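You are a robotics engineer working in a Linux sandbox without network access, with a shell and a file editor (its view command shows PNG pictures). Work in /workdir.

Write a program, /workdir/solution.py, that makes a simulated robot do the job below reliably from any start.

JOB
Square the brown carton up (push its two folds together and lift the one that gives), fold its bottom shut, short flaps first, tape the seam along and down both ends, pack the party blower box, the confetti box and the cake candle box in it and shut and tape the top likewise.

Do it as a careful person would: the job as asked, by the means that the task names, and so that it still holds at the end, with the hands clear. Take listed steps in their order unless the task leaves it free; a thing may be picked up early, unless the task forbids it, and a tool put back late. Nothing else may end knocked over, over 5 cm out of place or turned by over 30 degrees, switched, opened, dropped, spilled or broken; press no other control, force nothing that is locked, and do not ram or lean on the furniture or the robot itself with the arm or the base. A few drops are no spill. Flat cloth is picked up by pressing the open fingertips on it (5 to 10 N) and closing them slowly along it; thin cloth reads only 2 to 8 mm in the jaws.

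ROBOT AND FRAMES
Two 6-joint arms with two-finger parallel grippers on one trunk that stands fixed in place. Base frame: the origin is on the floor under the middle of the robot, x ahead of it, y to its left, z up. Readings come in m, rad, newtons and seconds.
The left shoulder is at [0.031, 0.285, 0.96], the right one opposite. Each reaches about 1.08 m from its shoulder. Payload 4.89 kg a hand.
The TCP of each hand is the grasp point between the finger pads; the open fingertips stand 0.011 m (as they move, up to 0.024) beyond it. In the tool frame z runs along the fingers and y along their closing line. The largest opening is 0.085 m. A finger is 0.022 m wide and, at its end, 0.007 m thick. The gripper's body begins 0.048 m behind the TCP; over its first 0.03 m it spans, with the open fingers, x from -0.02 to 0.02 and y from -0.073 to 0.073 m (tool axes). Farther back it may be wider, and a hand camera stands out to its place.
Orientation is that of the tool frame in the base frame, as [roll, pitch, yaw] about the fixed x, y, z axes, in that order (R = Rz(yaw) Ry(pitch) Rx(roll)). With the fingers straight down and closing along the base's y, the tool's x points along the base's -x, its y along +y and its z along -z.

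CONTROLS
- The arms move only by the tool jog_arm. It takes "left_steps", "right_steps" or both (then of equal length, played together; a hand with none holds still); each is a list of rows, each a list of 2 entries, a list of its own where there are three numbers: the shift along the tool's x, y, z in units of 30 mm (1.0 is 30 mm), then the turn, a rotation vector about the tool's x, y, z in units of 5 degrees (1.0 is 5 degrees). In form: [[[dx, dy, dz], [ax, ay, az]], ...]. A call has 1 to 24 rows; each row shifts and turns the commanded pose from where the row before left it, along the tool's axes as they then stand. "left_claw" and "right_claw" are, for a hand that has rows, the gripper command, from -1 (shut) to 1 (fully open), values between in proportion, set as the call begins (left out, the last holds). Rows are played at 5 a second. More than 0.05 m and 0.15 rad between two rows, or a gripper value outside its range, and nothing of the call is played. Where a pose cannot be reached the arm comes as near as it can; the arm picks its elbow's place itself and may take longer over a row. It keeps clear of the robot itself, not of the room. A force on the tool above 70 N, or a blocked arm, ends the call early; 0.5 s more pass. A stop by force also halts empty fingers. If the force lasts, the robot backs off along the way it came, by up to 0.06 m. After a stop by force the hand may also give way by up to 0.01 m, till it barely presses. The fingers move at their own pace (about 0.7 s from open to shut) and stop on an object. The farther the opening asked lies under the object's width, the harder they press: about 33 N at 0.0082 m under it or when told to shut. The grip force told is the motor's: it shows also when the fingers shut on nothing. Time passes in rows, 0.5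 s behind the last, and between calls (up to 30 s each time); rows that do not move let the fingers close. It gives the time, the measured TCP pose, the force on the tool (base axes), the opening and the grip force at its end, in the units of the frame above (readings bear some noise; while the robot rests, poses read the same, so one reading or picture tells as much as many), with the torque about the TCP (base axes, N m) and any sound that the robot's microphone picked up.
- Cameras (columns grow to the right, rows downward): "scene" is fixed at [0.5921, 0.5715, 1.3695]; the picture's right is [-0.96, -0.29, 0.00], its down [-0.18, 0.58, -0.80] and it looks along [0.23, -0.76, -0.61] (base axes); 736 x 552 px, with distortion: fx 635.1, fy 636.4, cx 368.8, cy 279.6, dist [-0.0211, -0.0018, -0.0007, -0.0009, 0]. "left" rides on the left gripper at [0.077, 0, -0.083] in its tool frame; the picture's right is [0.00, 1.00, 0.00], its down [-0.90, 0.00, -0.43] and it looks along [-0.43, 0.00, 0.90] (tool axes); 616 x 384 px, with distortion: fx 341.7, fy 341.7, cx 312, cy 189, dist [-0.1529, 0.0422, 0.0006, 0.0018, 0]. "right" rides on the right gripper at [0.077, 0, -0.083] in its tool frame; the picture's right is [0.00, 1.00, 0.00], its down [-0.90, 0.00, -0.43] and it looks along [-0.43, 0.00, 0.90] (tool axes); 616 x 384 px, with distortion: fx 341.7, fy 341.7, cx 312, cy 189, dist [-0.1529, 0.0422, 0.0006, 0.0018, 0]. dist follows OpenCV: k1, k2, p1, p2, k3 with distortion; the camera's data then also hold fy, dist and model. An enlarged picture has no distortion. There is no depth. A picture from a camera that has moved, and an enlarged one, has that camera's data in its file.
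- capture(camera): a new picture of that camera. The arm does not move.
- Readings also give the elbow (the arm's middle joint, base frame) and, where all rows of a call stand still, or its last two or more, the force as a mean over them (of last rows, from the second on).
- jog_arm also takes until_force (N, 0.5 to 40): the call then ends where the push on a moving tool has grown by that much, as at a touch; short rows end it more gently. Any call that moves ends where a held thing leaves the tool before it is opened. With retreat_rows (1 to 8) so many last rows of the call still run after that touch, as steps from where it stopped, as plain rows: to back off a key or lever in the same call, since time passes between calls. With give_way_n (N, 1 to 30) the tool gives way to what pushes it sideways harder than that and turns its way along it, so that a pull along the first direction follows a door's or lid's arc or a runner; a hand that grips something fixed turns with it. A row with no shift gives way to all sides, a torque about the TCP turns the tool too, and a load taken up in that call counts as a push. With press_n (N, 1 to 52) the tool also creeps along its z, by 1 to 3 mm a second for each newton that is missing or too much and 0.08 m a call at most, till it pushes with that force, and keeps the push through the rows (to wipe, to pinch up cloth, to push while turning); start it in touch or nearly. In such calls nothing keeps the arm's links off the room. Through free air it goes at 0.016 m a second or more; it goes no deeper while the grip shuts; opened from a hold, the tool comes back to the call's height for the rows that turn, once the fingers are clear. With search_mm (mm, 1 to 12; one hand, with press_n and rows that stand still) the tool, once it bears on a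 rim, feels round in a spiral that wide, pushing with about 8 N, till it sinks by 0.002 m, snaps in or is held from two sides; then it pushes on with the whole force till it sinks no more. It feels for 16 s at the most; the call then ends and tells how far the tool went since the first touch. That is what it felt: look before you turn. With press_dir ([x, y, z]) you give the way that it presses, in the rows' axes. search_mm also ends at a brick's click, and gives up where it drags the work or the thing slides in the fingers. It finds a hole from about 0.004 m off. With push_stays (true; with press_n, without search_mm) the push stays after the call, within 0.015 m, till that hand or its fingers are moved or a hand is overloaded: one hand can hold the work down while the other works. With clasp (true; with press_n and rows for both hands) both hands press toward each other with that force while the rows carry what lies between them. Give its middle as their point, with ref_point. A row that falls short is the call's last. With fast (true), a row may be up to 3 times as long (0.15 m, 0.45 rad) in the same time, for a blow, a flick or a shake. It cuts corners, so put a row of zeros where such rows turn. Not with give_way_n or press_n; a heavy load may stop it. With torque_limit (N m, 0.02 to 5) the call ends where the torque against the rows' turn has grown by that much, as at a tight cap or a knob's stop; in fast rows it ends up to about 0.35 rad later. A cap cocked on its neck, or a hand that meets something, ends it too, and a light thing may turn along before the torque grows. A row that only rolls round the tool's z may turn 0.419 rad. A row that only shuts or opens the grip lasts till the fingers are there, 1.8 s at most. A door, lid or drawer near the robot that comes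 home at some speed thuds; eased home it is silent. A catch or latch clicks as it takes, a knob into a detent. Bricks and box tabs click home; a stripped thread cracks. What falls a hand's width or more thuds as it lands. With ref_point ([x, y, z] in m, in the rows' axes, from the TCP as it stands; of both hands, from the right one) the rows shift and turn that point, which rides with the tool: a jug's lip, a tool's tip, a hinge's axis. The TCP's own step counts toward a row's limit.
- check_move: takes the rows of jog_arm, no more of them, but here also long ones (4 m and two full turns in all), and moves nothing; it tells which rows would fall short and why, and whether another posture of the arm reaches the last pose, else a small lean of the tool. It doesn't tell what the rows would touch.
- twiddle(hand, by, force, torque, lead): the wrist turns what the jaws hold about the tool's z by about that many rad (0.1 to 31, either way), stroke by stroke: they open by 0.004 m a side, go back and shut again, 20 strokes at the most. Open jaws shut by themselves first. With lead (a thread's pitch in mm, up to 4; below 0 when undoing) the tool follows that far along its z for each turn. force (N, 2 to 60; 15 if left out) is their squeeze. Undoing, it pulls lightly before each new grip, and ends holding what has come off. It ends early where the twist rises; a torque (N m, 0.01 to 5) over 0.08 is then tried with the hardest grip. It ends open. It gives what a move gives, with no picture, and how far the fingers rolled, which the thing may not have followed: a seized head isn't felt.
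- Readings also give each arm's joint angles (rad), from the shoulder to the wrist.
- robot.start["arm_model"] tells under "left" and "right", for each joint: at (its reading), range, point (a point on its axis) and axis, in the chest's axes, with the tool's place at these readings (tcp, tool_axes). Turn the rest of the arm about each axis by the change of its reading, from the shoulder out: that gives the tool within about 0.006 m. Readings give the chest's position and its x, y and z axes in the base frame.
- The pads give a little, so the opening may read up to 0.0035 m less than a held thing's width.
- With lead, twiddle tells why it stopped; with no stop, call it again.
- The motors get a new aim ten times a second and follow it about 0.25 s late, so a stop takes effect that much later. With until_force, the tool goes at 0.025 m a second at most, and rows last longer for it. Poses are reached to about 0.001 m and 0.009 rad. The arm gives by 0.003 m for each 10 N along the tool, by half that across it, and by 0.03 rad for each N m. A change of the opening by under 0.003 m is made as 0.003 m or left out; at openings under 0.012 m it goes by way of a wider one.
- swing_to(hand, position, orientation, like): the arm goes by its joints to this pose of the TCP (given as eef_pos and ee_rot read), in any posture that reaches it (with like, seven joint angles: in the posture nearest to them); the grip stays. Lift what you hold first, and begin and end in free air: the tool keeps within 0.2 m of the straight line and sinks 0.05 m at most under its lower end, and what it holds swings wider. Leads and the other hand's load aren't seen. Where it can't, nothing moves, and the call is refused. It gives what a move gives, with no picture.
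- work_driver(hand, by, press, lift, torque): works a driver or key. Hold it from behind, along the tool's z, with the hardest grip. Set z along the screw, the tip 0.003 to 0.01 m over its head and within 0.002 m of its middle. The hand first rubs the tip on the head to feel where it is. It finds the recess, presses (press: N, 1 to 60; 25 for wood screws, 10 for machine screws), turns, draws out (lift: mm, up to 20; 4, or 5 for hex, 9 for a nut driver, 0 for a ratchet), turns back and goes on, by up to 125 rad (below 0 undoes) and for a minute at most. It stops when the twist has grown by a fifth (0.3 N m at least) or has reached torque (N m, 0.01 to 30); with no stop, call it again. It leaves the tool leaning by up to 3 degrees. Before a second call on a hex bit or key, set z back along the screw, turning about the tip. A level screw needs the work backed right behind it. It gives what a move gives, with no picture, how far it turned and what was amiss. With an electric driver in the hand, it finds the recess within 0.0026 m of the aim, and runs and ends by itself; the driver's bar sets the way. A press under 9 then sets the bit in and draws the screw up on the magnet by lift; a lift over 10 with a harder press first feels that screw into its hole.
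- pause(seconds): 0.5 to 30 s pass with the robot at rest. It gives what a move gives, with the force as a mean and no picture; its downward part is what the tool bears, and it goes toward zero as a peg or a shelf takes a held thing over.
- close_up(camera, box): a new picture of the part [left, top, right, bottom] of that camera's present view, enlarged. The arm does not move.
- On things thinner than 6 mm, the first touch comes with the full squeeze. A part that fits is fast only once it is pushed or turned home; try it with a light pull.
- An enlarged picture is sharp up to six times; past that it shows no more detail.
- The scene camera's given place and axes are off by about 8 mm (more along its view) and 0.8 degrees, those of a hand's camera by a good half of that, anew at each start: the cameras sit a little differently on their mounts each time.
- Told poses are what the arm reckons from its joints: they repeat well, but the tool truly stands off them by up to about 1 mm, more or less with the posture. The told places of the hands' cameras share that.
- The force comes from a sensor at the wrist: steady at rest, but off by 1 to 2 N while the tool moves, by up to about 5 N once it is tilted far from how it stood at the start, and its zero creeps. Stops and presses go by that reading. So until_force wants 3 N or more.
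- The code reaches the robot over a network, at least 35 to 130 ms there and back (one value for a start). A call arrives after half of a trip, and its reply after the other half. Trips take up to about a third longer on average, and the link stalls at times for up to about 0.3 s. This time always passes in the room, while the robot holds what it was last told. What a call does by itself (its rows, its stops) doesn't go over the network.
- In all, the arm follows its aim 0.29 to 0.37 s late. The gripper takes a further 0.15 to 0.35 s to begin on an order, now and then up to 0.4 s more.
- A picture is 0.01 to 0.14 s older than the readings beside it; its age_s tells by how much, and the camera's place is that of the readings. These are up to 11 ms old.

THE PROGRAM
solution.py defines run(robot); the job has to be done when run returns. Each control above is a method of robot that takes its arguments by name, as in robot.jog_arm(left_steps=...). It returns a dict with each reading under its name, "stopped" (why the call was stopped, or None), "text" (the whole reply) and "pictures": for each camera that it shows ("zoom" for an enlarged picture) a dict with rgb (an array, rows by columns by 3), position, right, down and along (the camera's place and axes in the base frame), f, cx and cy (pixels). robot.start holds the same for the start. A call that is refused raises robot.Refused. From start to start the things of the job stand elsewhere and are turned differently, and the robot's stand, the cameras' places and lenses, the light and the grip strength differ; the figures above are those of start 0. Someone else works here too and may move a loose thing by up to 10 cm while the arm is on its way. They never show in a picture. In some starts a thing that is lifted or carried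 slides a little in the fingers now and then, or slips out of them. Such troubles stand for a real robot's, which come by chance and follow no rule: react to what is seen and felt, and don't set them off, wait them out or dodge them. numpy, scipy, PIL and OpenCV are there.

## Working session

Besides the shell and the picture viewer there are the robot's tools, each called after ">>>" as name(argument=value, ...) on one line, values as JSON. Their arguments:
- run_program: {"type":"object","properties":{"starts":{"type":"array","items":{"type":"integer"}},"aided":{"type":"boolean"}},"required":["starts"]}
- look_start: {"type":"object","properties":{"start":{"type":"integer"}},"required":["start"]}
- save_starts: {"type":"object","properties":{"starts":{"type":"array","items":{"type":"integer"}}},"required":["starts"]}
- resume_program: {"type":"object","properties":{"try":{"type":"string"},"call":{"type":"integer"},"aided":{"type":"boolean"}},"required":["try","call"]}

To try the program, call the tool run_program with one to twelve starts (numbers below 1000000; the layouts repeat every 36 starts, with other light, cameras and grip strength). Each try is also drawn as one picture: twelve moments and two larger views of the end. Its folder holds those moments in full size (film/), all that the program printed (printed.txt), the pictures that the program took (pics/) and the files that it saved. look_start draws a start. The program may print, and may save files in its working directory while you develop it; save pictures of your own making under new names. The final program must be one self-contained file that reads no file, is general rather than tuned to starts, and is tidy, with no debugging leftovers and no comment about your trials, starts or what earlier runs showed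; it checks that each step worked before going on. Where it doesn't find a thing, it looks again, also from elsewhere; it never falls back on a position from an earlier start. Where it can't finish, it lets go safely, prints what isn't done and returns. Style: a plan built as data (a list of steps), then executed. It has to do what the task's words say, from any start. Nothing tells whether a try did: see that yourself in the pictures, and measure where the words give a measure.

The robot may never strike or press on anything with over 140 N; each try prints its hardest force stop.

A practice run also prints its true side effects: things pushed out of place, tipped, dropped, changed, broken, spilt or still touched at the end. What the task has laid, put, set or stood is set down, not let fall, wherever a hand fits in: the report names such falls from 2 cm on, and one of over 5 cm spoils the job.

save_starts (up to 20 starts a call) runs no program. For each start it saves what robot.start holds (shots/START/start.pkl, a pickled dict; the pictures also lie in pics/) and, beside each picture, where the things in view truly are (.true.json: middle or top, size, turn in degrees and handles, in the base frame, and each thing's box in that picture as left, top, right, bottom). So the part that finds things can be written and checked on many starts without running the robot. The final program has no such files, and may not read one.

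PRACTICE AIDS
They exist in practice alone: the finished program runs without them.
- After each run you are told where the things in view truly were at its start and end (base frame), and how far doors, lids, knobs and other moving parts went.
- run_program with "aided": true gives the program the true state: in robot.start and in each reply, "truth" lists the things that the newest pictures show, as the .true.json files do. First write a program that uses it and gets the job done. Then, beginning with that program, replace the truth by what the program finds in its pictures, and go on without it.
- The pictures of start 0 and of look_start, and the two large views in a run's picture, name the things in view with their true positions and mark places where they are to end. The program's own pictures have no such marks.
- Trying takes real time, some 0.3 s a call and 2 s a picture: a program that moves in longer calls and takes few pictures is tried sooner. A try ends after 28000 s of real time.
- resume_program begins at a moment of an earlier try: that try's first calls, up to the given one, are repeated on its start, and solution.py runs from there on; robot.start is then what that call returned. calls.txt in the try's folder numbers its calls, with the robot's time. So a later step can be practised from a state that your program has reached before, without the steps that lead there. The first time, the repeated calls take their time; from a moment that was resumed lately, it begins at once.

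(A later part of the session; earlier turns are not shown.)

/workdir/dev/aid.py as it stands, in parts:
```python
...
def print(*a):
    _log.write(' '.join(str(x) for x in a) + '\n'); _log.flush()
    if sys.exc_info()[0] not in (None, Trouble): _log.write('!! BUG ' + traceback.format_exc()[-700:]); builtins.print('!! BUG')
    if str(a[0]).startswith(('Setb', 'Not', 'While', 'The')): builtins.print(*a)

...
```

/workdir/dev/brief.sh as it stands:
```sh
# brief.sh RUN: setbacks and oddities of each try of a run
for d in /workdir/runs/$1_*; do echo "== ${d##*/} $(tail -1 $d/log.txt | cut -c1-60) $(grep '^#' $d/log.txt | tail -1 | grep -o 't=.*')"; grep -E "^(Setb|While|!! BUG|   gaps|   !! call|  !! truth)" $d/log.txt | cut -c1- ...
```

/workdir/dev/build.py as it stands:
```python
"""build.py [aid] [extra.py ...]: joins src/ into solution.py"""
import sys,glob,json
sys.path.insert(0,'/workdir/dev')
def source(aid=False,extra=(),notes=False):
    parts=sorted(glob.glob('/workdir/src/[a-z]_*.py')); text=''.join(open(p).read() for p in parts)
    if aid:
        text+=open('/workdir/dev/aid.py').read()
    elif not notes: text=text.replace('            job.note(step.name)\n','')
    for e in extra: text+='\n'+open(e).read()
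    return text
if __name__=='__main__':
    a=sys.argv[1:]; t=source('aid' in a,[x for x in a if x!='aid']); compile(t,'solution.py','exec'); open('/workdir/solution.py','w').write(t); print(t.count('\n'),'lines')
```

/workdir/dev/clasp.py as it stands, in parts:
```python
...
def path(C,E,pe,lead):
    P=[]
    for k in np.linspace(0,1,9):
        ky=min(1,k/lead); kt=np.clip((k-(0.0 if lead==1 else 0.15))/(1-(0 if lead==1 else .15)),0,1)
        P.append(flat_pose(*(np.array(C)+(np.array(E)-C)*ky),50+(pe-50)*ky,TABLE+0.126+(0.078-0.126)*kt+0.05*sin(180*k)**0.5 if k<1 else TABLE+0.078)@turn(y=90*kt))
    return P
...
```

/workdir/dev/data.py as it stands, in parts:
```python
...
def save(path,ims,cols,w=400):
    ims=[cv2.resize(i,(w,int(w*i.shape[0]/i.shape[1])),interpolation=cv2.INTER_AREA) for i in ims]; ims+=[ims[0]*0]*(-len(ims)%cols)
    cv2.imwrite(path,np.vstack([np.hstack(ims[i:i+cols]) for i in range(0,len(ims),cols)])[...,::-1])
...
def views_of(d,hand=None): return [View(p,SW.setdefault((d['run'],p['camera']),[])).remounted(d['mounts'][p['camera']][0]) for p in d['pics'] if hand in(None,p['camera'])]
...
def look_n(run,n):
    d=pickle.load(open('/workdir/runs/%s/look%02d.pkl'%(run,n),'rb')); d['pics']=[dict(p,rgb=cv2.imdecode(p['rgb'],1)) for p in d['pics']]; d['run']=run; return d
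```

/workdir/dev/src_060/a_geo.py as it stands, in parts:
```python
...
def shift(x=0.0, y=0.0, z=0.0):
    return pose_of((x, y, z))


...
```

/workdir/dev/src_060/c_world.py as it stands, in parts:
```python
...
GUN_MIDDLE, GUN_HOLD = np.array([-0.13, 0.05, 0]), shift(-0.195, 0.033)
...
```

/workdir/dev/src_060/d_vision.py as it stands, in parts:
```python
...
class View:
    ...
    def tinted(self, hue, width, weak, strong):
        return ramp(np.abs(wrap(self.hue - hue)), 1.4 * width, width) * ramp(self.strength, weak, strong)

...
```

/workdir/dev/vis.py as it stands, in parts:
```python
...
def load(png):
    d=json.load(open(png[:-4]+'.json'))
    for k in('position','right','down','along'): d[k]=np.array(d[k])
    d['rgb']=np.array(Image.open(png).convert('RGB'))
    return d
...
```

>>> run_program(starts=[1045,1047,1048,1050,1051,1053,1054,1056,1057,1059,1060,1062], aided=true)

```text
start 1045: the program ran to its end; ended at 1128 s after 467 calls; force stops 0; side effects: none; picture: runs/064_start1045/film.png
truly, at the start (base frame, m): brown carton middle [0.749, -0.073, 0.742], turned -108.0 degrees; party blower box middle [0.797, 0.234, 0.768], turned -23.0 degrees; brown carton inside top [0.706, -0.06, 0.818], turned -108.0 degrees; confetti box middle [0.831, 0.323, 0.767], turned -19.0 degrees; cake candle box middle [0.762, 0.146, 0.763], turned -23.0 degrees; brown carton back bottom flap middle [0.619, -0.189, 0.751], turned to 0.0 degrees (shut 90.0, open 0.0); brown carton right bottom flap middle [0.612, -0.224, 0.744], turned to -0.0 degrees (shut 90.0, open 0.0); brown carton back wall middle [0.703, -0.216, 0.751], turned to 178.0 degrees (shut 90.0, open 0.0); brown carton right wall middle [0.693, -0.25, 0.744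], turned to 2.0 degrees (shut 90.0, open 0.0); order board middle [0.797, 0.234, 0.745], turned -21.0 degrees; brown carton front bottom flap middle [0.664, -0.046, 0.742], turned to 0.0 degrees (shut 90.0, open 0.0); brown carton right top flap middle [0.774, -0.275, 0.744], turned to -0.0 degrees (shut 90.0, open 0.0); brown carton left bottom flap middle [0.679, -0.014, 0.748], turned to 0.0 degrees (shut 90.0, open 0.0); brown carton back top flap middle [0.788, -0.243, 0.751], turned to 0.0 degrees (shut 90.0, open 0.0); brown carton left wall middle [0.76, -0.04, 0.748], turned to 2.0 degrees (shut 90.0, open 0.0)
truly, at the end (base frame, m): brown carton middle [0.749, -0.139, 0.792], turned -39.0 degrees; brown carton back top flap middle [0.68, -0.231, 0.843], turned to 90.3 degrees (shut 90.0, open 0.0); brown carton back wall middle [0.656, -0.261, 0.792], turned to 91.5 degrees (shut 90.0, open 0.0)
truly, parts that move: brown carton back bottom flap turns from 90 (shut) to 0 (open) degrees: 0 at the start, -9.7 to 90.5 on the way, 90 at the end; brown carton right bottom flap turns from 90 (shut) to 0 (open) degrees: -0 at the start, -0 to 172 on the way, 89.8 at the end; brown carton back wall turns from 90 (shut) to 0 (open) degrees: 178 at the start, 45 to 178 on the way, 91.5 at the end; brown carton right wall turns from 90 (shut) to 0 (open) degrees: 2 at the start, 2 to 135 on the way, 88.5 at the end; brown carton front bottom flap turns from 90 (shut) to 0 (open) degrees: 0 at the start, 0 to 90.4 on the way, 90 at the end; brown carton right top flap turns from 90 (shut) to 0 (open) degrees: -0 at the start, -0 to 168 on the way, 90.1 at the end; brown carton left bottom flap turns from 90 (shut) to 0 (open) degrees: 0 at the start, 0 to 160.6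 on the way, 89.7 at the end; brown carton back top flap turns from 90 (shut) to 0 (open) degrees: 0 at the start, -65.5 to 90.3 on the way, 90.3 at the end
Setback while trying to pack the cake candle box: a hand has met something on its way in.
The carton is packed and taped.

start 1047: the program ran to its end; ended at 1017 s after 425 calls; force stops 0; side effects: none; picture: runs/064_start1047/film.png
truly, at the start (base frame, m): brown carton middle [0.723, -0.207, 0.742], turned -70.0 degrees; party blower box middle [0.859, 0.123, 0.768], turned 166.0 degrees; brown carton inside top [0.681, -0.222, 0.818], turned -70.0 degrees; confetti box middle [0.838, 0.03, 0.767], turned 170.0 degrees; cake candle box middle [0.88, 0.215, 0.763], turned 166.0 degrees; brown carton back bottom flap middle [0.689, -0.378, 0.751], turned to 0.0 degrees (shut 90.0, open 0.0); brown carton front bottom flap middle [0.639, -0.237, 0.742], turned to 0.0 degrees (shut 90.0, open 0.0); brown carton left bottom flap middle [0.631, -0.202, 0.748], turned to 0.0 degrees (shut 90.0, open 0.0); brown carton right bottom flap middle [0.704, -0.41, 0.744], turned to -0.0 degrees (shut 90.0, open 0.0); brown carton back wall middle [0.773, -0.348, 0.751], turned to 178.0 degrees (shut 90.0, open 0.0); brown carton left wall middle [0.711, -0.174, 0.748], turned to 2.0 degrees (shut 90.0, open 0.0); brown carton right wall middle [0.785, -0.382, 0.744], turned to 2.0 degrees (shut 90.0, open 0.0); brown carton back top flap middle [0.857, -0.319, 0.751], turned to 0.0 degrees (shut 90.0, open 0.0); brown carton front top flap middle [0.806, -0.177, 0.742], turned to 0.0 degrees (shut 90.0, open 0.0); brown carton left top flap middle [0.791, -0.146, 0.748], turned to 0.0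 degrees (shut 90.0, open 0.0); order board middle [0.859, 0.123, 0.745], turned 167.0 degrees
truly, at the end (base frame, m): brown carton middle [0.75, -0.141, 0.792], turned -39.0 degrees; brown carton back top flap middle [0.678, -0.232, 0.843], turned to 90.3 degrees (shut 90.0, open 0.0); brown carton back wall middle [0.654, -0.261, 0.792], turned to 90.8 degrees (shut 90.0, open 0.0)
truly, parts that move: brown carton back bottom flap turns from 90 (shut) to 0 (open) degrees: 0 at the start, -9.2 to 90.5 on the way, 90 at the end; brown carton front bottom flap turns from 90 (shut) to 0 (open) degrees: 0 at the start, -1.5 to 90.5 on the way, 90 at the end; brown carton left bottom flap turns from 90 (shut) to 0 (open) degrees: 0 at the start, 0 to 158.4 on the way, 89.7 at the end; brown carton right bottom flap turns from 90 (shut) to 0 (open) degrees: -0 at the start, -0 to 172 on the way, 89.7 at the end; brown carton back wall turns from 90 (shut) to 0 (open) degrees: 178 at the start, 45.6 to 178 on the way, 90.8 at the end; brown carton left wall turns from 90 (shut) to 0 (open) degrees: 2 at the start, 2 to 134.4 on the way, 89.2 at the end; brown carton right wall turns from 90 (shut) to 0 (open) degrees: 2 at the start, 2 to 134.4 on the way, 89.2 at the end; brown carton back top flap turns from 90 (shut) to 0 (open) degrees: 0 at the start, -65.1 to 90.4 on the way, 90.3 at the end
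The carton is packed and taped.

start 1048: the program ran to its end; ended at 999 s after 413 calls; force stops 0; side effects: none; picture: runs/064_start1048/film.png
truly, at the start (base frame, m): brown carton middle [0.72, -0.092, 0.742], turned -95.0 degrees; party blower box middle [0.798, 0.199, 0.768], turned -10.0 degrees; brown carton inside top [0.675, -0.088, 0.818], turned -95.0 degrees; confetti box middle [0.811, 0.293, 0.767], turned -6.0 degrees; cake candle box middle [0.784, 0.104, 0.763], turned -10.0 degrees; brown carton right wall middle [0.705, -0.276, 0.744], turned to 2.0 degrees (shut 90.0, open 0.0); brown carton back wall middle [0.708, -0.241, 0.751], turned to 178.0 degrees (shut 90.0, open 0.0); brown carton right top flap middle [0.789, -0.283, 0.744], turned to -0.0 degrees (shut 90.0, open 0.0); brown carton right bottom flap middle [0.62, -0.269, 0.744], turned to -0.0 degrees (shut 90.0, open 0.0); brown carton back top flap middle [0.796, -0.248, 0.751], turned to 0.0 degrees (shut 90.0, open 0.0); brown carton back bottom flap middle [0.619, -0.234, 0.751], turned to 0.0 degrees (shut 90.0, open 0.0); red tape gun middle [0.77, -0.507, 0.769], turned 14.0 degrees; order board middle [0.798, 0.199, 0.745], turned -8.0 degrees; brown carton front top flap middle [0.808, -0.099, 0.742], turned to 0.0 degrees (shut 90.0, open 0.0); brown carton front bottom flap middle [0.631, -0.084, 0.742], turned to 0.0 degrees (shut 90.0, open 0.0); brown carton left wall middle [0.723, -0.057, 0.748], turned to 2.0 degrees (shut 90.0, open 0.0)
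truly, at the end (base frame, m): brown carton middle [0.75, -0.142, 0.792], turned -39.0 degrees; brown carton back top flap middle [0.679, -0.233, 0.843], turned to 90.3 degrees (shut 90.0, open 0.0); brown carton back wall middle [0.655, -0.263, 0.792], turned to 91.0 degrees (shut 90.0, open 0.0)
truly, parts that move: brown carton right wall turns from 90 (shut) to 0 (open) degrees: 2 at the start, 2 to 135 on the way, 89 at the end; brown carton back wall turns from 90 (shut) to 0 (open) degrees: 178 at the start, 45 to 178 on the way, 91 at the end; brown carton right top flap turns from 90 (shut) to 0 (open) degrees: -0 at the start, -0 to 165.9 on the way, 90 at the end; brown carton right bottom flap turns from 90 (shut) to 0 (open) degrees: -0 at the start, -0 to 172 on the way, 89.7 at the end; brown carton back top flap turns from 90 (shut) to 0 (open) degrees: 0 at the start, -65.3 to 90.3 on the way, 90.3 at the end; brown carton back bottom flap turns from 90 (shut) to 0 (open) degrees: 0 at the start, -9.4 to 90.5 on the way, 90 at the end; brown carton front top flap turns from 90 (shut) to 0 (open) degrees: 0 at the start, -63.7 to 90.4 on the way, 90.3 at the end; brown carton front bottom flap turns from 90 (shut) to 0 (open) degrees: 0 at the start, -1.5 to 90.5 on the way, 90 at the end
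The carton is packed and taped.

start 1050: the program ran to its end; ended at 904 s after 386 calls; force stops 0; side effects: none; picture: runs/064_start1050/film.png
truly, at the start (base frame, m): brown carton middle [0.794, -0.175, 0.742], turned -90.0 degrees; party blower box middle [0.731, 0.145, 0.768], turned -155.0 degrees; brown carton inside top [0.749, -0.175, 0.818], turned -90.0 degrees; confetti box middle [0.774, 0.06, 0.767], turned -151.0 degrees; cake candle box middle [0.688, 0.23, 0.763], turned -155.0 degrees; brown carton back bottom flap middle [0.705, -0.325, 0.751], turned to 0.0 degrees (shut 90.0, open 0.0); brown carton right bottom flap middle [0.709, -0.36, 0.744], turned to -0.0 degrees (shut 90.0, open 0.0); brown carton front bottom flap middle [0.705, -0.175, 0.742], turned to 0.0 degrees (shut 90.0, open 0.0); order board middle [0.731, 0.145, 0.745], turned -153.0 degrees; brown carton left bottom flap middle [0.709, -0.14, 0.748], turned to 0.0 degrees (shut 90.0, open 0.0); brown carton back wall middle [0.794, -0.325, 0.751], turned to 178.0 degrees (shut 90.0, open 0.0); brown carton right wall middle [0.794, -0.36, 0.744], turned to 2.0 degrees (shut 90.0, open 0.0); brown carton left wall middle [0.793, -0.14, 0.748], turned to 2.0 degrees (shut 90.0, open 0.0); brown carton back top flap middle [0.883, -0.324, 0.751], turned to 0.0 degrees (shut 90.0, open 0.0)
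truly, at the end (base frame, m): brown carton middle [0.763, -0.139, 0.792], turned -42.0 degrees; brown carton back top flap middle [0.688, -0.227, 0.843], turned to 90.3 degrees (shut 90.0, open 0.0); brown carton back wall middle [0.663, -0.256, 0.792], turned to 90.8 degrees (shut 90.0, open 0.0)
truly, parts that move: brown carton back bottom flap turns from 90 (shut) to 0 (open) degrees: 0 at the start, -13 to 90.5 on the way, 90 at the end; brown carton right bottom flap turns from 90 (shut) to 0 (open) degrees: -0 at the start, -0 to 172 on the way, 89.7 at the end; brown carton front bottom flap turns from 90 (shut) to 0 (open) degrees: 0 at the start, -1.5 to 90.5 on the way, 90 at the end; brown carton left bottom flap turns from 90 (shut) to 0 (open) degrees: 0 at the start, 0 to 159.5 on the way, 89.7 at the end; brown carton back wall turns from 90 (shut) to 0 (open) degrees: 178 at the start, 45 to 178 on the way, 90.8 at the end; brown carton right wall turns from 90 (shut) to 0 (open) degrees: 2 at the start, 2 to 135 on the way, 89.2 at the end; brown carton left wall turns from 90 (shut) to 0 (open) degrees: 2 at the start, 2 to 135 on the way, 89.2 at the end; brown carton back top flap turns from 90 (shut) to 0 (open) degrees: 0 at the start, -65.6 to 90.4 on the way, 90.3 at the end
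The carton is packed and taped.

start 1051: the program ran to its end; ended at 942 s after 391 calls; force stops 0; side effects: none; picture: runs/064_start1051/film.png
truly, at the start (base frame, m): brown carton middle [0.78, -0.235, 0.742], turned -90.0 degrees; party blower box middle [0.721, 0.067, 0.768], turned -157.0 degrees; brown carton inside top [0.735, -0.235, 0.818], turned -90.0 degrees; confetti box middle [0.76, -0.02, 0.767], turned -154.0 degrees; cake candle box middle [0.682, 0.154, 0.763], turned -157.0 degrees; brown carton back bottom flap middle [0.691, -0.385, 0.751], turned to 0.0 degrees (shut 90.0, open 0.0); brown carton right bottom flap middle [0.695, -0.42, 0.744], turned to -0.0 degrees (shut 90.0, open 0.0); brown carton front bottom flap middle [0.691, -0.235, 0.742], turned to 0.0 degrees (shut 90.0, open 0.0); brown carton back wall middle [0.78, -0.385, 0.751], turned to 178.0 degrees (shut 90.0, open 0.0); brown carton left bottom flap middle [0.695, -0.2, 0.748], turned to 0.0 degrees (shut 90.0, open 0.0); brown carton right wall middle [0.78, -0.42, 0.744], turned to 2.0 degrees (shut 90.0, open 0.0); order board middle [0.721, 0.067, 0.745], turned -156.0 degrees; brown carton left wall middle [0.78, -0.2, 0.748], turned to 2.0 degrees (shut 90.0, open 0.0); brown carton back top flap middle [0.869, -0.385, 0.751], turned to 0.0 degrees (shut 90.0, open 0.0); brown carton right top flap middle [0.865, -0.42, 0.744], turned to -0.0 degrees (shut 90.0, open 0.0); red tape gun middle [0.791, -0.63, 0.769], turned 0.0 degrees
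truly, at the end (base frame, m): brown carton middle [0.744, -0.198, 0.792], turned -38.0 degrees; brown carton back top flap middle [0.679, -0.294, 0.843], turned to 90.3 degrees (shut 90.0, open 0.0); brown carton back wall middle [0.655, -0.324, 0.792], turned to 92.5 degrees (shut 90.0, open 0.0); brown carton left top flap middle [0.642, -0.215, 0.839], turned to 90.0 degrees (shut 90.0, open 0.0); brown carton right top flap middle [0.757, -0.307, 0.839], turned to 90.0 degrees (shut 90.0, open 0.0)
truly, parts that move: brown carton back bottom flap turns from 90 (shut) to 0 (open) degrees: 0 at the start, -9.4 to 90.4 on the way, 90 at the end; brown carton right bottom flap turns from 90 (shut) to 0 (open) degrees: -0 at the start, -0 to 171.6 on the way, 89.7 at the end; brown carton front bottom flap turns from 90 (shut) to 0 (open) degrees: 0 at the start, -1.5 to 90.4 on the way, 90 at the end; brown carton back wall turns from 90 (shut) to 0 (open) degrees: 178 at the start, 45 to 178 on the way, 92.5 at the end; brown carton left bottom flap turns from 90 (shut) to 0 (open) degrees: 0 at the start, 0 to 161 on the way, 89.7 at the end; brown carton right wall turns from 90 (shut) to 0 (open) degrees: 2 at the start, 2 to 135 on the way, 87.5 at the end; brown carton left wall turns from 90 (shut) to 0 (open) degrees: 2 at the start, 2 to 135 on the way, 87.5 at the end; brown carton back top flap turns from 90 (shut) to 0 (open) degrees: 0 at the start, -65.6 to 90.3 on the way, 90.3 at the end
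The carton is packed and taped.

start 1053: the program ran to its end; ended at 939 s after 391 calls; force stops 0; side effects: none; picture: runs/064_start1053/film.png
truly, at the start (base frame, m): brown carton middle [0.78, -0.185, 0.742], turned -90.0 degrees; party blower box middle [0.714, 0.096, 0.768], turned -5.0 degrees; brown carton inside top [0.735, -0.185, 0.818], turned -90.0 degrees; confetti box middle [0.719, 0.191, 0.767], turned -1.0 degrees; cake candle box middle [0.709, 0.001, 0.763], turned -5.0 degrees; brown carton back bottom flap middle [0.691, -0.335, 0.751], turned to 0.0 degrees (shut 90.0, open 0.0); brown carton right bottom flap middle [0.695, -0.37, 0.744], turned to -0.0 degrees (shut 90.0, open 0.0); brown carton back wall middle [0.78, -0.335, 0.751], turned to 178.0 degrees (shut 90.0, open 0.0); brown carton right wall middle [0.78, -0.371, 0.744], turned to 2.0 degrees (shut 90.0, open 0.0); brown carton front bottom flap middle [0.691, -0.185, 0.742], turned to 0.0 degrees (shut 90.0, open 0.0); brown carton left bottom flap middle [0.695, -0.15, 0.748], turned to 0.0 degrees (shut 90.0, open 0.0); brown carton back top flap middle [0.869, -0.335, 0.751], turned to 0.0 degrees (shut 90.0, open 0.0); brown carton right top flap middle [0.865, -0.37, 0.744], turned to -0.0 degrees (shut 90.0, open 0.0); brown carton left wall middle [0.78, -0.15, 0.748], turned to 2.0 degrees (shut 90.0, open 0.0); brown carton front top flap middle [0.869, -0.185, 0.742], turned to 0.0 degrees (shut 90.0, open 0.0); brown carton left top flap middle [0.865, -0.15, 0.748], turned to 0.0 degrees (shut 90.0, open 0.0)
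truly, at the end (base frame, m): brown carton middle [0.746, -0.201, 0.792], turned -38.0 degrees; brown carton back top flap middle [0.68, -0.296, 0.843], turned to 90.3 degrees (shut 90.0, open 0.0); brown carton back wall middle [0.657, -0.326, 0.792], turned to 92.3 degrees (shut 90.0, open 0.0); brown carton left top flap middle [0.644, -0.218, 0.839], turned to 90.0 degrees (shut 90.0, open 0.0); brown carton right top flap middle [0.759, -0.31, 0.839], turned to 90.0 degrees (shut 90.0, open 0.0)
truly, parts that move: brown carton back bottom flap turns from 90 (shut) to 0 (open) degrees: 0 at the start, -9.3 to 90.4 on the way, 90 at the end; brown carton right bottom flap turns from 90 (shut) to 0 (open) degrees: -0 at the start, -0 to 171.6 on the way, 89.7 at the end; brown carton back wall turns from 90 (shut) to 0 (open) degrees: 178 at the start, 45 to 178 on the way, 92.3 at the end; brown carton right wall turns from 90 (shut) to 0 (open) degrees: 2 at the start, 2 to 135 on the way, 87.7 at the end; brown carton front bottom flap turns from 90 (shut) to 0 (open) degrees: 0 at the start, -1.1 to 90.3 on the way, 90 at the end; brown carton left bottom flap turns from 90 (shut) to 0 (open) degrees: 0 at the start, 0 to 159 on the way, 89.7 at the end; brown carton back top flap turns from 90 (shut) to 0 (open) degrees: 0 at the start, -65.8 to 90.3 on the way, 90.3 at the end; brown carton right top flap turns from 90 (shut) to 0 (open) degrees: -0 at the start, -0 to 166.1 on the way, 90 at the end
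The carton is packed and taped.

start 1054: the program ran to its end; ended at 713 s after 310 calls; force stops 0; side effects: none; picture: runs/064_start1054/film.png
truly, at the start (base frame, m): brown carton middle [0.776, -0.15, 0.742], turned -88.0 degrees; party blower box middle [0.797, 0.16, 0.768], turned 42.0 degrees; brown carton inside top [0.731, -0.152, 0.818], turned -88.0 degrees; confetti box middle [0.732, 0.229, 0.767], turned 46.0 degrees; cake candle box middle [0.862, 0.091, 0.763], turned 42.0 degrees; brown carton back bottom flap middle [0.692, -0.303, 0.751], turned to 0.0 degrees (shut 90.0, open 0.0); brown carton back wall middle [0.781, -0.3, 0.751], turned to 178.0 degrees (shut 90.0, open 0.0); brown carton front bottom flap middle [0.687, -0.154, 0.742], turned to 0.0 degrees (shut 90.0, open 0.0); brown carton left bottom flap middle [0.69, -0.118, 0.748], turned to 0.0 degrees (shut 90.0, open 0.0); order board middle [0.797, 0.16, 0.745], turned 43.0 degrees; brown carton back top flap middle [0.87, -0.297, 0.751], turned to 0.0 degrees (shut 90.0, open 0.0); brown carton left wall middle [0.775, -0.115, 0.748], turned to 2.0 degrees (shut 90.0, open 0.0); brown carton front top flap middle [0.865, -0.147, 0.742], turned to 0.0 degrees (shut 90.0, open 0.0); red tape gun middle [0.861, -0.544, 0.769], turned -5.0 degrees; brown carton left top flap middle [0.859, -0.112, 0.748], turned to 0.0 degrees (shut 90.0, open 0.0)
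truly, at the end (base frame, m): brown carton middle [0.624, -0.25, 0.866], turned -41.0 degrees; party blower box middle [0.797, 0.16, 0.768], turned 42.0 degrees; brown carton inside top [0.675, -0.192, 0.911], turned -41.0 degrees; confetti box middle [0.732, 0.229, 0.767], turned 46.0 degrees; cake candle box middle [0.862, 0.091, 0.763], turned 42.0 degrees; brown carton front bottom flap middle [0.644, -0.227, 0.94], turned to 53.3 degrees (shut 90.0, open 0.0); brown carton right bottom flap middle [0.733, -0.241, 0.912], turned to 92.3 degrees (shut 90.0, open 0.0); brown carton left bottom flap middle [0.62, -0.146, 0.914], turned to 88.6 degrees (shut 90.0, open 0.0); brown carton back bottom flap middle [0.709, -0.161, 0.94], turned to 53.4 degrees (shut 90.0, open 0.0); brown carton front top flap middle [0.625, -0.249, 0.778], turned to 1.1 degrees (shut 90.0, open 0.0)
truly, parts that move: brown carton back bottom flap turns from 90 (shut) to 0 (open) degrees: 0 at the start, -9.3 to 90.4 on the way, 53.4 at the end; brown carton back wall turns from 90 (shut) to 0 (open) degrees: 178 at the start, 45.1 to 178 on the way, 91.9 at the end; brown carton front bottom flap turns from 90 (shut) to 0 (open) degrees: 0 at the start, -1.5 to 90.4 on the way, 53.3 at the end; brown carton left bottom flap turns from 90 (shut) to 0 (open) degrees: 0 at the start, 0 to 158.4 on the way, 88.6 at the end; brown carton back top flap turns from 90 (shut) to 0 (open) degrees: 0 at the start, 0 to 1.7 on the way, 1.4 at the end; brown carton left wall turns from 90 (shut) to 0 (open) degrees: 2 at the start, 2 to 134.9 on the way, 88.1 at the end; brown carton front top flap turns from 90 (shut) to 0 (open) degrees: 0 at the start, 0 to 2.2 on the way, 1.1 at the end;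 brown carton left top flap turns from 90 (shut) to 0 (open) degrees: 0 at the start, -1 to 0 on the way, -0.9 at the end
Setback while trying to tape the bottom: the tape gun has slipped out of the fingers.
Setback while trying to tape the bottom: the tape gun is out of reach.
Setback while trying to tape the bottom: the tape gun is out of reach.
Setback while trying to tape the bottom: the tape gun is out of reach.
Setback while trying to tape the bottom: the tape gun is out of reach.
Setback while trying to tape the bottom: the tape gun is out of reach.
Setback while trying to tape the bottom: the tape gun is out of reach.
Setback while trying to tape the bottom: the tape gun is out of reach.
Setback while trying to tape the bottom: the tape gun is out of reach.
Not done: tape the bottom; put the tape gun back after the bottom; check the bottom's tape; tip the carton on its side; stand it on its bottom; spread the long flaps; pack the party blower box; pack the confetti box; pack the cake candle box; fold the top's short flaps; fold the top's long flaps; tape the top; put the tape gun back after the top; check the top's tape; take the hands away.

start 1056: the program ran to its end; ended at 1612 s after 665 calls; force stops 0; side effects: none; picture: runs/064_start1056/film.png
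truly, at the start (base frame, m): brown carton middle [0.826, -0.127, 0.742], turned -89.0 degrees; party blower box middle [0.788, 0.166, 0.768], turned 136.0 degrees; brown carton inside top [0.781, -0.128, 0.818], turned -89.0 degrees; confetti box middle [0.724, 0.096, 0.767], turned 140.0 degrees; cake candle box middle [0.852, 0.236, 0.763], turned 136.0 degrees; brown carton back bottom flap middle [0.74, -0.279, 0.751], turned to 0.0 degrees (shut 90.0, open 0.0); brown carton right bottom flap middle [0.745, -0.314, 0.744], turned to -0.0 degrees (shut 90.0, open 0.0); order board middle [0.788, 0.166, 0.745], turned 138.0 degrees; brown carton back wall middle [0.829, -0.277, 0.751], turned to 178.0 degrees (shut 90.0, open 0.0); brown carton front bottom flap middle [0.737, -0.129, 0.742], turned to 0.0 degrees (shut 90.0, open 0.0); brown carton right wall middle [0.83, -0.312, 0.744], turned to 2.0 degrees (shut 90.0, open 0.0); brown carton left bottom flap middle [0.74, -0.094, 0.748], turned to 0.0 degrees (shut 90.0, open 0.0); brown carton left wall middle [0.825, -0.092, 0.748], turned to 2.0 degrees (shut 90.0, open 0.0); brown carton back top flap middle [0.918, -0.275, 0.751], turned to 0.0 degrees (shut 90.0, open 0.0); brown carton right top flap middle [0.915, -0.31, 0.744], turned to -0.0 degrees (shut 90.0, open 0.0)
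truly, at the end (base frame, m): brown carton middle [0.732, -0.13, 0.792], turned -40.0 degrees; brown carton back top flap middle [0.658, -0.228, 0.866], turned to 53.3 degrees (shut 90.0, open 0.0); brown carton back wall middle [0.638, -0.252, 0.792], turned to 92.1 degrees (shut 90.0, open 0.0); red tape gun middle [0.721, -0.578, 0.767], turned 39.0 degrees
truly, parts that move: brown carton back bottom flap turns from 90 (shut) to 0 (open) degrees: 0 at the start, -9.6 to 90.4 on the way, 90 at the end; brown carton right bottom flap turns from 90 (shut) to 0 (open) degrees: -0 at the start, -0 to 172 on the way, 89.7 at the end; brown carton back wall turns from 90 (shut) to 0 (open) degrees: 178 at the start, 45 to 178 on the way, 92.1 at the end; brown carton front bottom flap turns from 90 (shut) to 0 (open) degrees: 0 at the start, -1 to 90.3 on the way, 90 at the end; brown carton right wall turns from 90 (shut) to 0 (open) degrees: 2 at the start, 2 to 135 on the way, 87.9 at the end; brown carton left bottom flap turns from 90 (shut) to 0 (open) degrees: 0 at the start, 0 to 159.2 on the way, 89.7 at the end; brown carton left wall turns from 90 (shut) to 0 (open) degrees: 2 at the start, 2 to 135 on the way, 87.9 at the end; brown carton back top flap turns from 90 (shut) to 0 (open) degrees: 0 at the start, -65.9 to 90.3 on the way, 53.3 at the end
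Setback while trying to tape the bottom: the tape gun has slipped out of the fingers.
Setback while trying to tape the top: the tape gun has slipped out of the fingers.
Setback while trying to tape the top: the gun is not to be seen.
Setback while trying to tape the top: the gun is not to be seen.
Setback while trying to tape the top: the gun is not to be seen.
Setback while trying to tape the top: the gun is not to be seen.
Setback while trying to tape the top: the gun is not to be seen.
Setback while trying to tape the top: the gun is not to be seen.
Setback while trying to tape the top: the gun is not to be seen.
Setback while trying to tape the top: the gun is not to be seen.
Not done: tape the top; put the tape gun back after the top; check the top's tape; take the hands away.

start 1057: the program ran to its end; ended at 994 s after 416 calls; force stops 0; side effects: none; picture: runs/064_start1057/film.png
truly, at the start (base frame, m): brown carton middle [0.825, -0.058, 0.742], turned -93.0 degrees; party blower box middle [0.752, 0.279, 0.768], turned 153.0 degrees; brown carton inside top [0.78, -0.056, 0.818], turned -93.0 degrees; confetti box middle [0.712, 0.193, 0.767], turned 157.0 degrees; cake candle box middle [0.793, 0.365, 0.763], turned 153.0 degrees; brown carton back bottom flap middle [0.728, -0.203, 0.751], turned to 0.0 degrees (shut 90.0, open 0.0); brown carton back wall middle [0.817, -0.208, 0.751], turned to 178.0 degrees (shut 90.0, open 0.0); order board middle [0.752, 0.279, 0.745], turned 155.0 degrees; brown carton front bottom flap middle [0.736, -0.053, 0.742], turned to 0.0 degrees (shut 90.0, open 0.0); brown carton left bottom flap middle [0.742, -0.019, 0.748], turned to 0.0 degrees (shut 90.0, open 0.0); brown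 carton back top flap middle [0.905, -0.213, 0.751], turned to 0.0 degrees (shut 90.0, open 0.0); red tape gun middle [0.791, -0.43, 0.769], turned 0.0 degrees; brown carton left wall middle [0.826, -0.023, 0.748], turned to 2.0 degrees (shut 90.0, open 0.0); brown carton front top flap middle [0.913, -0.063, 0.742], turned to 0.0 degrees (shut 90.0, open 0.0); brown carton left top flap middle [0.911, -0.028, 0.748], turned to 0.0 degrees (shut 90.0, open 0.0); carton leaflet middle [1.068, -0.107, 0.873], turned -95.0 degrees
truly, at the end (base frame, m): brown carton middle [0.748, -0.138, 0.792], turned -39.0 degrees; brown carton back top flap middle [0.679, -0.231, 0.843], turned to 90.3 degrees (shut 90.0, open 0.0); brown carton back wall middle [0.655, -0.261, 0.792], turned to 91.8 degrees (shut 90.0, open 0.0)
truly, parts that move: brown carton back bottom flap turns from 90 (shut) to 0 (open) degrees: 0 at the start, -9.4 to 90.4 on the way, 90 at the end; brown carton back wall turns from 90 (shut) to 0 (open) degrees: 178 at the start, 45.6 to 178 on the way, 91.8 at the end; brown carton front bottom flap turns from 90 (shut) to 0 (open) degrees: 0 at the start, -1.5 to 90.4 on the way, 90 at the end; brown carton left bottom flap turns from 90 (shut) to 0 (open) degrees: 0 at the start, 0 to 160.5 on the way, 89.7 at the end; brown carton back top flap turns from 90 (shut) to 0 (open) degrees: 0 at the start, -65.3 to 90.3 on the way, 90.3 at the end; brown carton left wall turns from 90 (shut) to 0 (open) degrees: 2 at the start, 2 to 134.5 on the way, 88.2 at the end; brown carton front top flap turns from 90 (shut) to 0 (open) degrees: 0 at the start, -65 to 90.3 on the way, 90.3 at the end; brown carton left top flap turns from 90 (shut) to 0 (open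) degrees: 0 at the start, -1 to 162.4 on the way, 90 at the end
The carton is packed and taped.

start 1059: the program ran to its end; ended at 1433 s after 610 calls; force stops 0; side effects: none; picture: runs/064_start1059/film.png
truly, at the start (base frame, m): brown carton middle [0.87, -0.141, 0.742], turned -115.0 degrees; party blower box middle [0.895, 0.188, 0.768], turned -97.0 degrees; brown carton inside top [0.829, -0.121, 0.818], turned -115.0 degrees; confetti box middle [0.99, 0.179, 0.767], turned -93.0 degrees; cake candle box middle [0.801, 0.197, 0.763], turned -97.0 degrees; order board middle [0.895, 0.188, 0.745], turned -95.0 degrees; brown carton back bottom flap middle [0.725, -0.238, 0.751], turned to 0.0 degrees (shut 90.0, open 0.0); brown carton right bottom flap middle [0.714, -0.272, 0.744], turned to -0.0 degrees (shut 90.0, open 0.0); brown carton front bottom flap middle [0.789, -0.103, 0.742], turned to 0.0 degrees (shut 90.0, open 0.0); brown carton back wall middle [0.806, -0.276, 0.751], turned to 178.0 degrees (shut 90.0, open 0.0); brown carton right wall middle [0.791, -0.308, 0.744], turned to 2.0 degrees (shut 90.0, open 0.0)
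truly, at the end (base frame, m): brown carton middle [0.83, -0.131, 0.792], turned -37.0 degrees
truly, parts that move: brown carton back bottom flap turns from 90 (shut) to 0 (open) degrees: 0 at the start, -9.5 to 90.5 on the way, 90 at the end; brown carton right bottom flap turns from 90 (shut) to 0 (open) degrees: -0 at the start, -0 to 172 on the way, 89.7 at the end; brown carton front bottom flap turns from 90 (shut) to 0 (open) degrees: 0 at the start, 0 to 90.4 on the way, 90 at the end; brown carton back wall turns from 90 (shut) to 0 (open) degrees: 178 at the start, 45 to 178 on the way, 91.3 at the end; brown carton right wall turns from 90 (shut) to 0 (open) degrees: 2 at the start, 2 to 135 on the way, 88.7 at the end; brown carton left bottom flap turns from 90 (shut) to 0 (open) degrees: 0 at the start, 0 to 160.1 on the way, 89.7 at the end; brown carton left wall turns from 90 (shut) to 0 (open) degrees: 2 at the start, 2 to 135 on the way, 88.7 at the end; brown carton left top flap turns from 90 (shut) to 0 (open) degrees: 0 at the start, -1 to 160.7 on the way, 90 at the end
Setback while trying to check the top's tape: no tape shows on stretch 1 of the seam, stretch 2 of the seam, stretch 3 of the seam, stretch 4 of the seam, stretch 5 of the seam.
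Setback while trying to tape the top: the gun is not to be seen.
The carton is packed and taped.

start 1060: the program ran to its end; ended at 952 s after 401 calls; force stops 0; side effects: none; picture: runs/064_start1060/film.png
truly, at the start (base frame, m): party blower box middle [0.732, 0.154, 0.768], turned -15.0 degrees; brown carton inside top [0.775, -0.13, 0.818], turned -98.0 degrees; confetti box middle [0.755, 0.246, 0.767], turned -11.0 degrees; cake candle box middle [0.71, 0.061, 0.763], turned -15.0 degrees; brown carton back bottom flap middle [0.71, -0.272, 0.751], turned to 0.0 degrees (shut 90.0, open 0.0); brown carton right bottom flap middle [0.708, -0.307, 0.744], turned to -0.0 degrees (shut 90.0, open 0.0); brown carton back wall middle [0.798, -0.285, 0.751], turned to 178.0 degrees (shut 90.0, open 0.0); brown carton right wall middle [0.792, -0.32, 0.744], turned to 2.0 degrees (shut 90.0, open 0.0); brown carton front bottom flap middle [0.731, -0.124, 0.742], turned to 0.0 degrees (shut 90.0, open 0.0); brown carton left bottom flap middle [0.74, -0.09, 0.748], turned to 0.0 degrees (shut 90.0, open 0.0); brown carton back top flap middle [0.885, -0.298, 0.751], turned to 0.0 degrees (shut 90.0, open 0.0); brown carton right top flap middle [0.877, -0.332, 0.744], turned to -0.0 degrees (shut 90.0, open 0.0); brown carton left wall middle [0.824, -0.102, 0.748], turned to 2.0 degrees (shut 90.0, open 0.0); order board middle [0.732, 0.154, 0.745], turned -14.0 degrees; brown carton front top flap middle [0.907, -0.149, 0.742], turned to 0.0 degrees (shut 90.0, open 0.0); red tape gun middle [0.778, -0.528, 0.769], turned -4.0 degrees
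truly, at the end (base frame, m): brown carton middle [0.753, -0.139, 0.792], turned -39.0 degrees; brown carton back top flap middle [0.684, -0.231, 0.843], turned to 90.3 degrees (shut 90.0, open 0.0); brown carton back wall middle [0.66, -0.261, 0.792], turned to 91.7 degrees (shut 90.0, open 0.0)
truly, parts that move: brown carton back bottom flap turns from 90 (shut) to 0 (open) degrees: 0 at the start, -9.8 to 90.4 on the way, 90 at the end; brown carton right bottom flap turns from 90 (shut) to 0 (open) degrees: -0 at the start, -0 to 171.5 on the way, 89.7 at the end; brown carton back wall turns from 90 (shut) to 0 (open) degrees: 178 at the start, 45.1 to 178 on the way, 91.7 at the end; brown carton right wall turns from 90 (shut) to 0 (open) degrees: 2 at the start, 2 to 134.9 on the way, 88.3 at the end; brown carton front bottom flap turns from 90 (shut) to 0 (open) degrees: 0 at the start, -1.3 to 90.4 on the way, 90 at the end; brown carton left bottom flap turns from 90 (shut) to 0 (open) degrees: 0 at the start, 0 to 160.8 on the way, 89.7 at the end; brown carton back top flap turns from 90 (shut) to 0 (open) degrees: 0 at the start, -65.7 to 90.3 on the way, 90.3 at the end; brown carton right top flap turns from 90 (shut) to 0 (open) degrees: -0 at the start, -0 to 165 on the way, 90 at the end
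The carton is packed and taped.

start 1062: the program ran to its end; ended at 929 s after 394 calls; force stops 0; side effects: none; picture: runs/064_start1062/film.png
truly, at the start (base frame, m): brown carton middle [0.793, -0.165, 0.742], turned -83.0 degrees; party blower box middle [0.786, 0.144, 0.768], turned 16.0 degrees; brown carton inside top [0.749, -0.17, 0.818], turned -83.0 degrees; confetti box middle [0.758, 0.235, 0.767], turned 20.0 degrees; cake candle box middle [0.814, 0.053, 0.763], turned 16.0 degrees; brown carton back bottom flap middle [0.724, -0.325, 0.751], turned to 0.0 degrees (shut 90.0, open 0.0); brown carton right bottom flap middle [0.732, -0.359, 0.744], turned to -0.0 degrees (shut 90.0, open 0.0); order board middle [0.786, 0.144, 0.745], turned 17.0 degrees; brown carton back wall middle [0.812, -0.313, 0.751], turned to 178.0 degrees (shut 90.0, open 0.0); brown carton right wall middle [0.817, -0.348, 0.744], turned to 2.0 degrees (shut 90.0, open 0.0); brown carton front bottom flap middle [0.705, -0.176, 0.742], turned to 0.0 degrees (shut 90.0, open 0.0); brown carton left bottom flap middle [0.704, -0.141, 0.748], turned to 0.0 degrees (shut 90.0, open 0.0); red tape gun middle [0.874, -0.524, 0.769], turned 4.0 degrees; brown carton right top flap middle [0.901, -0.337, 0.744], turned to -0.0 degrees (shut 90.0, open 0.0); brown carton back top flap middle [0.9, -0.302, 0.751], turned to 0.0 degrees (shut 90.0, open 0.0); brown carton left wall middle [0.788, -0.13, 0.748], turned to 2.0 degrees (shut 90.0, open 0.0)
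truly, at the end (base frame, m): brown carton middle [0.773, -0.138, 0.792], turned -37.0 degrees; brown carton back top flap middle [0.707, -0.233, 0.843], turned to 90.3 degrees (shut 90.0, open 0.0)
truly, parts that move: brown carton back bottom flap turns from 90 (shut) to 0 (open) degrees: 0 at the start, -12.2 to 90.4 on the way, 90 at the end; brown carton right bottom flap turns from 90 (shut) to 0 (open) degrees: -0 at the start, -0 to 172 on the way, 89.7 at the end; brown carton back wall turns from 90 (shut) to 0 (open) degrees: 178 at the start, 45 to 178 on the way, 92.2 at the end; brown carton right wall turns from 90 (shut) to 0 (open) degrees: 2 at the start, 2 to 135 on the way, 87.8 at the end; brown carton front bottom flap turns from 90 (shut) to 0 (open) degrees: 0 at the start, -1.5 to 90.4 on the way, 90 at the end; brown carton left bottom flap turns from 90 (shut) to 0 (open) degrees: 0 at the start, 0 to 160.2 on the way, 89.7 at the end; brown carton right top flap turns from 90 (shut) to 0 (open) degrees: -0 at the start, -0 to 167 on the way, 90 at the end; brown carton back top flap turns from 90 (shut) to 0 (open) degrees: 0 at the start, -65.2 to 90.3 on the way, 90.3 at the end
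The carton is packed and taped.
```

```bash
cd /workdir; bash dev/brief.sh 064
```

```text
== 064_start1045 The carton is packed and taped. t=1125 call 466
Setback while trying to pack the cake candle box: a hand has met something on its way in.
== 064_start1047 The carton is packed and taped. t=1014 call 424
== 064_start1048 The carton is packed and taped. t=995 call 412
== 064_start1050 The carton is packed and taped. t=900 call 385
== 064_start1051 The carton is packed and taped. t=938 call 390
== 064_start1053 The carton is packed and taped. t=935 call 390
== 064_start1054 Not done: tape the bottom; put the tape gun back after the b t=698 call 305
   !! call 130 stopped in row 5 (right hand): the held thing left the tool; the commanded pose is now the measured one |
Setback while trying to tape the bottom: the tape gun has slipped out of the fingers.
Setback while trying to tape the bottom: the tape gun is out of reach.
Setback while trying to tape the bottom: the tape gun is out of reach.
Setback while trying to tape the bottom: the tape gun is out of reach.
Setback while trying to tape the bottom: the tape gun is out of reach.
Setback while trying to tape the bottom: the tape gun is out of reach.
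Setback while trying to tape the bottom: the tape gun is out of reach.
Setback while trying to tape the bottom: the tape gun is out of reach.
Setback while trying to tape the bottom: the tape gun is out of reach.
== 064_start1056 Not done: tape the top; put the tape gun back after the top; t=937 call 385
   !! call 126 stopped in row 7 (right hand): the held thing left the tool; the commanded pose is now the measured one |
Setback while trying to tape the bottom: the tape gun has slipped out of the fingers.
   !! call 406 stopped in row 5 (right hand): the held thing left the tool; the commanded pose is now the measured one |
Setback while trying to tape the top: the tape gun has slipped out of the fingers.
Setback while trying to tape the top: the gun is not to be seen.
Setback while trying to tape the top: the gun is not to be seen.
Setback while trying to tape the top: the gun is not to be seen.
Setback while trying to tape the top: the gun is not to be seen.
Setback while trying to tape the top: the gun is not to be seen.
Setback while trying to tape the top: the gun is not to be seen.
Setback while trying to tape the top: the gun is not to be seen.
Setback while trying to tape the top: the gun is not to be seen.
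== 064_start1057 The carton is packed and taped. t=991 call 415
== 064_start1059 The carton is packed and taped. t=1430 call 609
   gaps ['stretch 1 of the seam', 'stretch 2 of the seam', 'stretch 3 of the seam', 'stretch 4 of the seam', 'stretch 5 of the seam']
   gaps ['stretch 1 of the seam', 'stretch 2 of the seam', 'stretch 3 of the seam', 'stretch 4 of the seam', 'stretch 5 of the seam']
Setback while trying to check the top's tape: no tape shows on stretch 1 of the seam, stretch 2 of the seam, stretch 3 of the seam, stretch 4 of the seam, stretch 5 of th
Setback while trying to tape the top: the gun is not to be seen.
== 064_start1060 The carton is packed and taped. t=949 call 400
== 064_start1062 The carton is packed and taped. t=925 call 393
```

```bash
cd /workdir; for s in 1054 1056 1059; do echo "=== $s"; grep -B9 -A9 -E "^Setback.*(slipped|no tape)" runs/064_start$s/log.txt | grep -v "travel.*0.08[45]" | cut -c1-190; done
```

```text
=== 1054
    ~ 124 grip:296 r [ 0.5 -0.5  1.4] [0. 0. 0.] 0.0221  
   take the tape gun 0.0221 22.4 [0.7 0.1 1.4]
  gauge front 1.6
    ~ 126 take_gun:1383 r [ 0.2 -1.  -3.9] [-0. -4. -0.] 0.0221  
    ~ 127 travel:384 r [ 0.9 -1.  -3.6] [ 2.  0. -1.] 0.0221  
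    ~ 128 travel:384 r [ 1.4 -1.9 -3.9] [-3.  2.  1.] 0.0221  
   gun slid [ -0.6  -0.  -17.7] 4.3 deg miss 0.14
   !! call 130 stopped in row 5 (right hand): the held thing left the tool; the commanded pose is now the measured one |
    ~ 130 tape_seam:1469 r [ 1.9 -1.6  0.5] [-3.  2. -0.] 0.0000 stopped in row 5 (right hand): the h 
Setback while trying to tape the bottom: the tape gun has slipped out of the fingers.
    ~ 131 back_off:394 l [ 0.3 -0.9 -0.8] [ 1. -0. -0.] 0.0488  
    ~ 132 back_off:394 r [ 2.5 -1.4  0.4] [-2.  3. -0.] 0.0000  
    ~ 133 travel:384 l [0.  0.6 0.9] [ 0. -1. -0.] 0.0488  
    ~ 134 travel:384 r [1.  0.4 0.5] [ 2.  1. -0.] 0.0000  
=== 1056
    ~ 120 travel:384 r [ 1.   1.1 -1.2] [-1.  2.  0.] 0.0605  
    ~ 121 travel:384 r [ 1.5  2.  -1.4] [-3.  3.  0.] 0.0605  
    ~ 122 grip_gun:1357 r [ 0.7  2.1 -1.4] [-2.  3. -0.] 0.0605  
    ~ 123 approach:289 r [ 0.6  1.6 -1.4] [-2.  2.  0.] 0.0605  
    ~ 124 grip:296 r [1.2 0.4 1.9] [-2.  1. -0.] 0.0221  
   take the tape gun 0.0221 43.7 [0.5 1.1 1.9]
  gauge front -0.2
   !! call 126 stopped in row 7 (right hand): the held thing left the tool; the commanded pose is now the measured one |
    ~ 126 take_gun:1383 r [ 0.9  1.6 -1.6] [-2.  3. -0.] 0.0000 stopped in row 7 (right hand): the h 
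Setback while trying to tape the bottom: the tape gun has slipped out of the fingers.
    ~ 127 back_off:394 l [ 1.9  1.4 -1.4] [ 2. -3.  0.] 0.0513  
    ~ 128 back_off:394 r [ 0.9  1.7 -1.6] [-2.  3. -0.] 0.0000  
    ~ 129 travel:384 l [ 0.4  0.3 -0.7] [ 1.  0. -0.] 0.0513  
    ~ 130 travel:384 r [ 0.1  0.5 -0.3] [ 0. -0.  0.] 0.0000  
    ~ 131 travel:384 r [ 0.6  0.2 -0.3] [1. 0. 0.] 0.0000  
--
    ~ 400 travel:384 r [ 0.6  1.4 -1. ] [-2.  2.  0.] 0.0598  
    ~ 401 grip_gun:1357 r [ 0.2  1.  -1.1] [-1.  2. -0.] 0.0598  
    ~ 402 approach:289 r [ 0.5  1.2 -1.2] [-1.  2.  0.] 0.0598  
    ~ 403 grip:296 r [ 0.8  0.9 -1.1] [-1.  2. -1.] 0.0221  
   take the tape gun 0.0221 43.6 [-0.2  1.2 -1.1]
  gauge front 0.4
    ~ 405 take_gun:1383 r [ 0.8  1.3 -5.3] [-3. -1. -0.] 0.0221  
   !! call 406 stopped in row 5 (right hand): the held thing left the tool; the commanded pose is now the measured one |
    ~ 406 travel:384 r [ 0.5  1.2 -1.5] [-2.  2.  0.] 0.0000 stopped in row 5 (right hand): the h 
Setback while trying to tape the top: the tape gun has slipped out of the fingers.
    ~ 407 back_off:394 l [ 2.3  1.9 -1.4] [ 3. -3.  0.] 0.0513  
    ~ 408 back_off:394 r [ 0.7  1.1 -1.3] [-2.  2.  0.] 0.0000  
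    ~ 409 travel:384 l [ 0.3  0.6 -1.5] [ 0. -0.  0.] 0.0513  
    ~ 410 travel:384 r [ 0.7 -0.3 -0.2] [0. 1. 0.] 0.0000  
    ~ 411 travel:384 r [ 0.4 -0.2  0.3] [0. 0. 0.] 0.0000  
=== 1059
  carton (0.7791 -0.1957) h50.7 c91 f91 90 89 92  shares 0.81 0.81 moved [4. 0.] err [-1. -1. -0.  0.  0. -0. -1.  2.]
   gaps ['stretch 1 of the seam', 'stretch 2 of the seam', 'stretch 3 of the seam', 'stretch 4 of the seam', 'stretch 5 of the seam']
   gaps ['stretch 1 of the seam', 'stretch 2 of the seam', 'stretch 3 of the seam', 'stretch 4 of the seam', 'stretch 5 of the seam']
Setback while trying to check the top's tape: no tape shows on stretch 1 of the seam, stretch 2 of the seam, stretch 3 of the seam, stretch 4 of the seam, stretch 5 of the seam.
    ~ 481 back_off:394 l [ 0.2 -0.5 -0.4] [-1.  1. -0.] 0.0853  
    ~ 482 back_off:394 r [-0.6 -0.8  0.8] [ 1. -1. -0.] 0.0853  
```

```bash
cd /workdir && cat > /tmp/v.py <<'E'
import sys; sys.path.insert(0,'/workdir/dev')
from data import *
ims=[]
def surveys(run):
    out=[]
    for f in sorted(glob.glob('/workdir/runs/%s/look*.pkl'%run),key=lambda f:int(f.split('look')[1][:-4])):
        d=pickle.load(open(f,'rb'))
        if d['kind']=='survey': out.append((int(f.split('look')[1][:-4]),d['step']))
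    return out
for run,k in (('064_start1054',1),('064_start1056',1),('064_start1056',2),('064_start1059',-2),('064_start1059',-1),('060_start1043',-1)):
    ns=surveys(run); d=look_n(run,ns[k][0]); t=d['truth'].get('red tape gun'); c=d['after']['carton']
    print(run,[n for n,_ in ns],ns[k],t and {k:t[k] for k in t if k in('centre','yaw','tilt')},'carton',np.round([c['x'],c['y'],c['heading']],3),'edge',d['after']['edge'],'est',(d['after']['gun']@shift(*GUN_MIDDLE))[:3].round(2).tolist())
    V=views_of(d,'right'); V.sort(key=lambda v:-(v.tinted(-4,14,.3,.5)*v.telling).sum())
    ims+=[np.uint8(np.clip(v.rgb,0,255)) for v in V[:2]]
save('/workdir/v/a.png',ims,4,480)
E
python3 /tmp/v.py
```

```text
064_start1054 [1, 12, 14, 16, 18, 20, 22, 24, 26] (12, 'tape the bottom') {'centre': [0.963, -0.458, 0.793], 'yaw': 129.0, 'tilt': 90} carton [ 0.676 -0.193 48.997] edge 0.5775000000000001 est [[-0.63, -0.24, -0.74, 0.96], [0.7, 0.26, -0.67, -0.45], [0.35, -0.94, 0.0, 0.79]]
064_start1056 [1, 11, 40, 41, 42, 43, 44, 45, 46, 47] (11, 'tape the bottom') {'centre': [0.706, -0.539, 0.769], 'yaw': -23.0, 'tilt': 0} carton [ 0.68  -0.19  48.454] edge 0.5775000000000001 est [[0.92, 0.39, 0.0, 0.72], [-0.39, 0.92, 0.0, -0.54], [0.0, 0.0, 1.0, 0.77]]
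064_start1056 [1, 11, 40, 41, 42, 43, 44, 45, 46, 47] (40, 'tape the top') {'centre': [0.721, -0.578, 0.767], 'yaw': 39.0, 'tilt': 176} carton [ 0.685 -0.19  50.489] edge 0.5775000000000001 est [[0.88, 0.47, 0.0, 0.84], [-0.47, 0.88, 0.0, -0.57], [0.0, 0.0, 1.0, 0.77]]
064_start1059 [1, 23, 42, 43] (42, "check the top's tape") {'centre': [1.012, -0.55, 0.769], 'yaw': -8.0, 'tilt': 0} carton [ 0.779 -0.195 50.62 ] edge 0.6750000000000003 est [[0.99, 0.12, 0.0, 1.03], [-0.12, 0.99, 0.0, -0.55], [0.0, 0.0, 1.0, 0.77]]
064_start1059 [1, 23, 42, 43] (43, "check the top's tape") {'centre': [1.012, -0.55, 0.769], 'yaw': -8.0, 'tilt': 0} carton [ 0.779 -0.195 50.691] edge 0.6750000000000003 est [[0.99, 0.14, 0.0, 1.03], [-0.14, 0.99, 0.0, -0.55], [0.0, 0.0, 1.0, 0.77]]
060_start1043 [1, 20, 23, 35, 36, 37, 38, 39, 40, 41, 42] (42, 'tape the top') {'centre': [0.763, -0.592, 0.767], 'yaw': 37.0, 'tilt': 176} carton [ 0.688 -0.219 49.463] edge 0.5775000000000001 est [[0.99, -0.16, 0.0, 0.83], [0.16, 0.99, 0.0, -0.64], [0.0, 0.0, 1.0, 0.77]]
```

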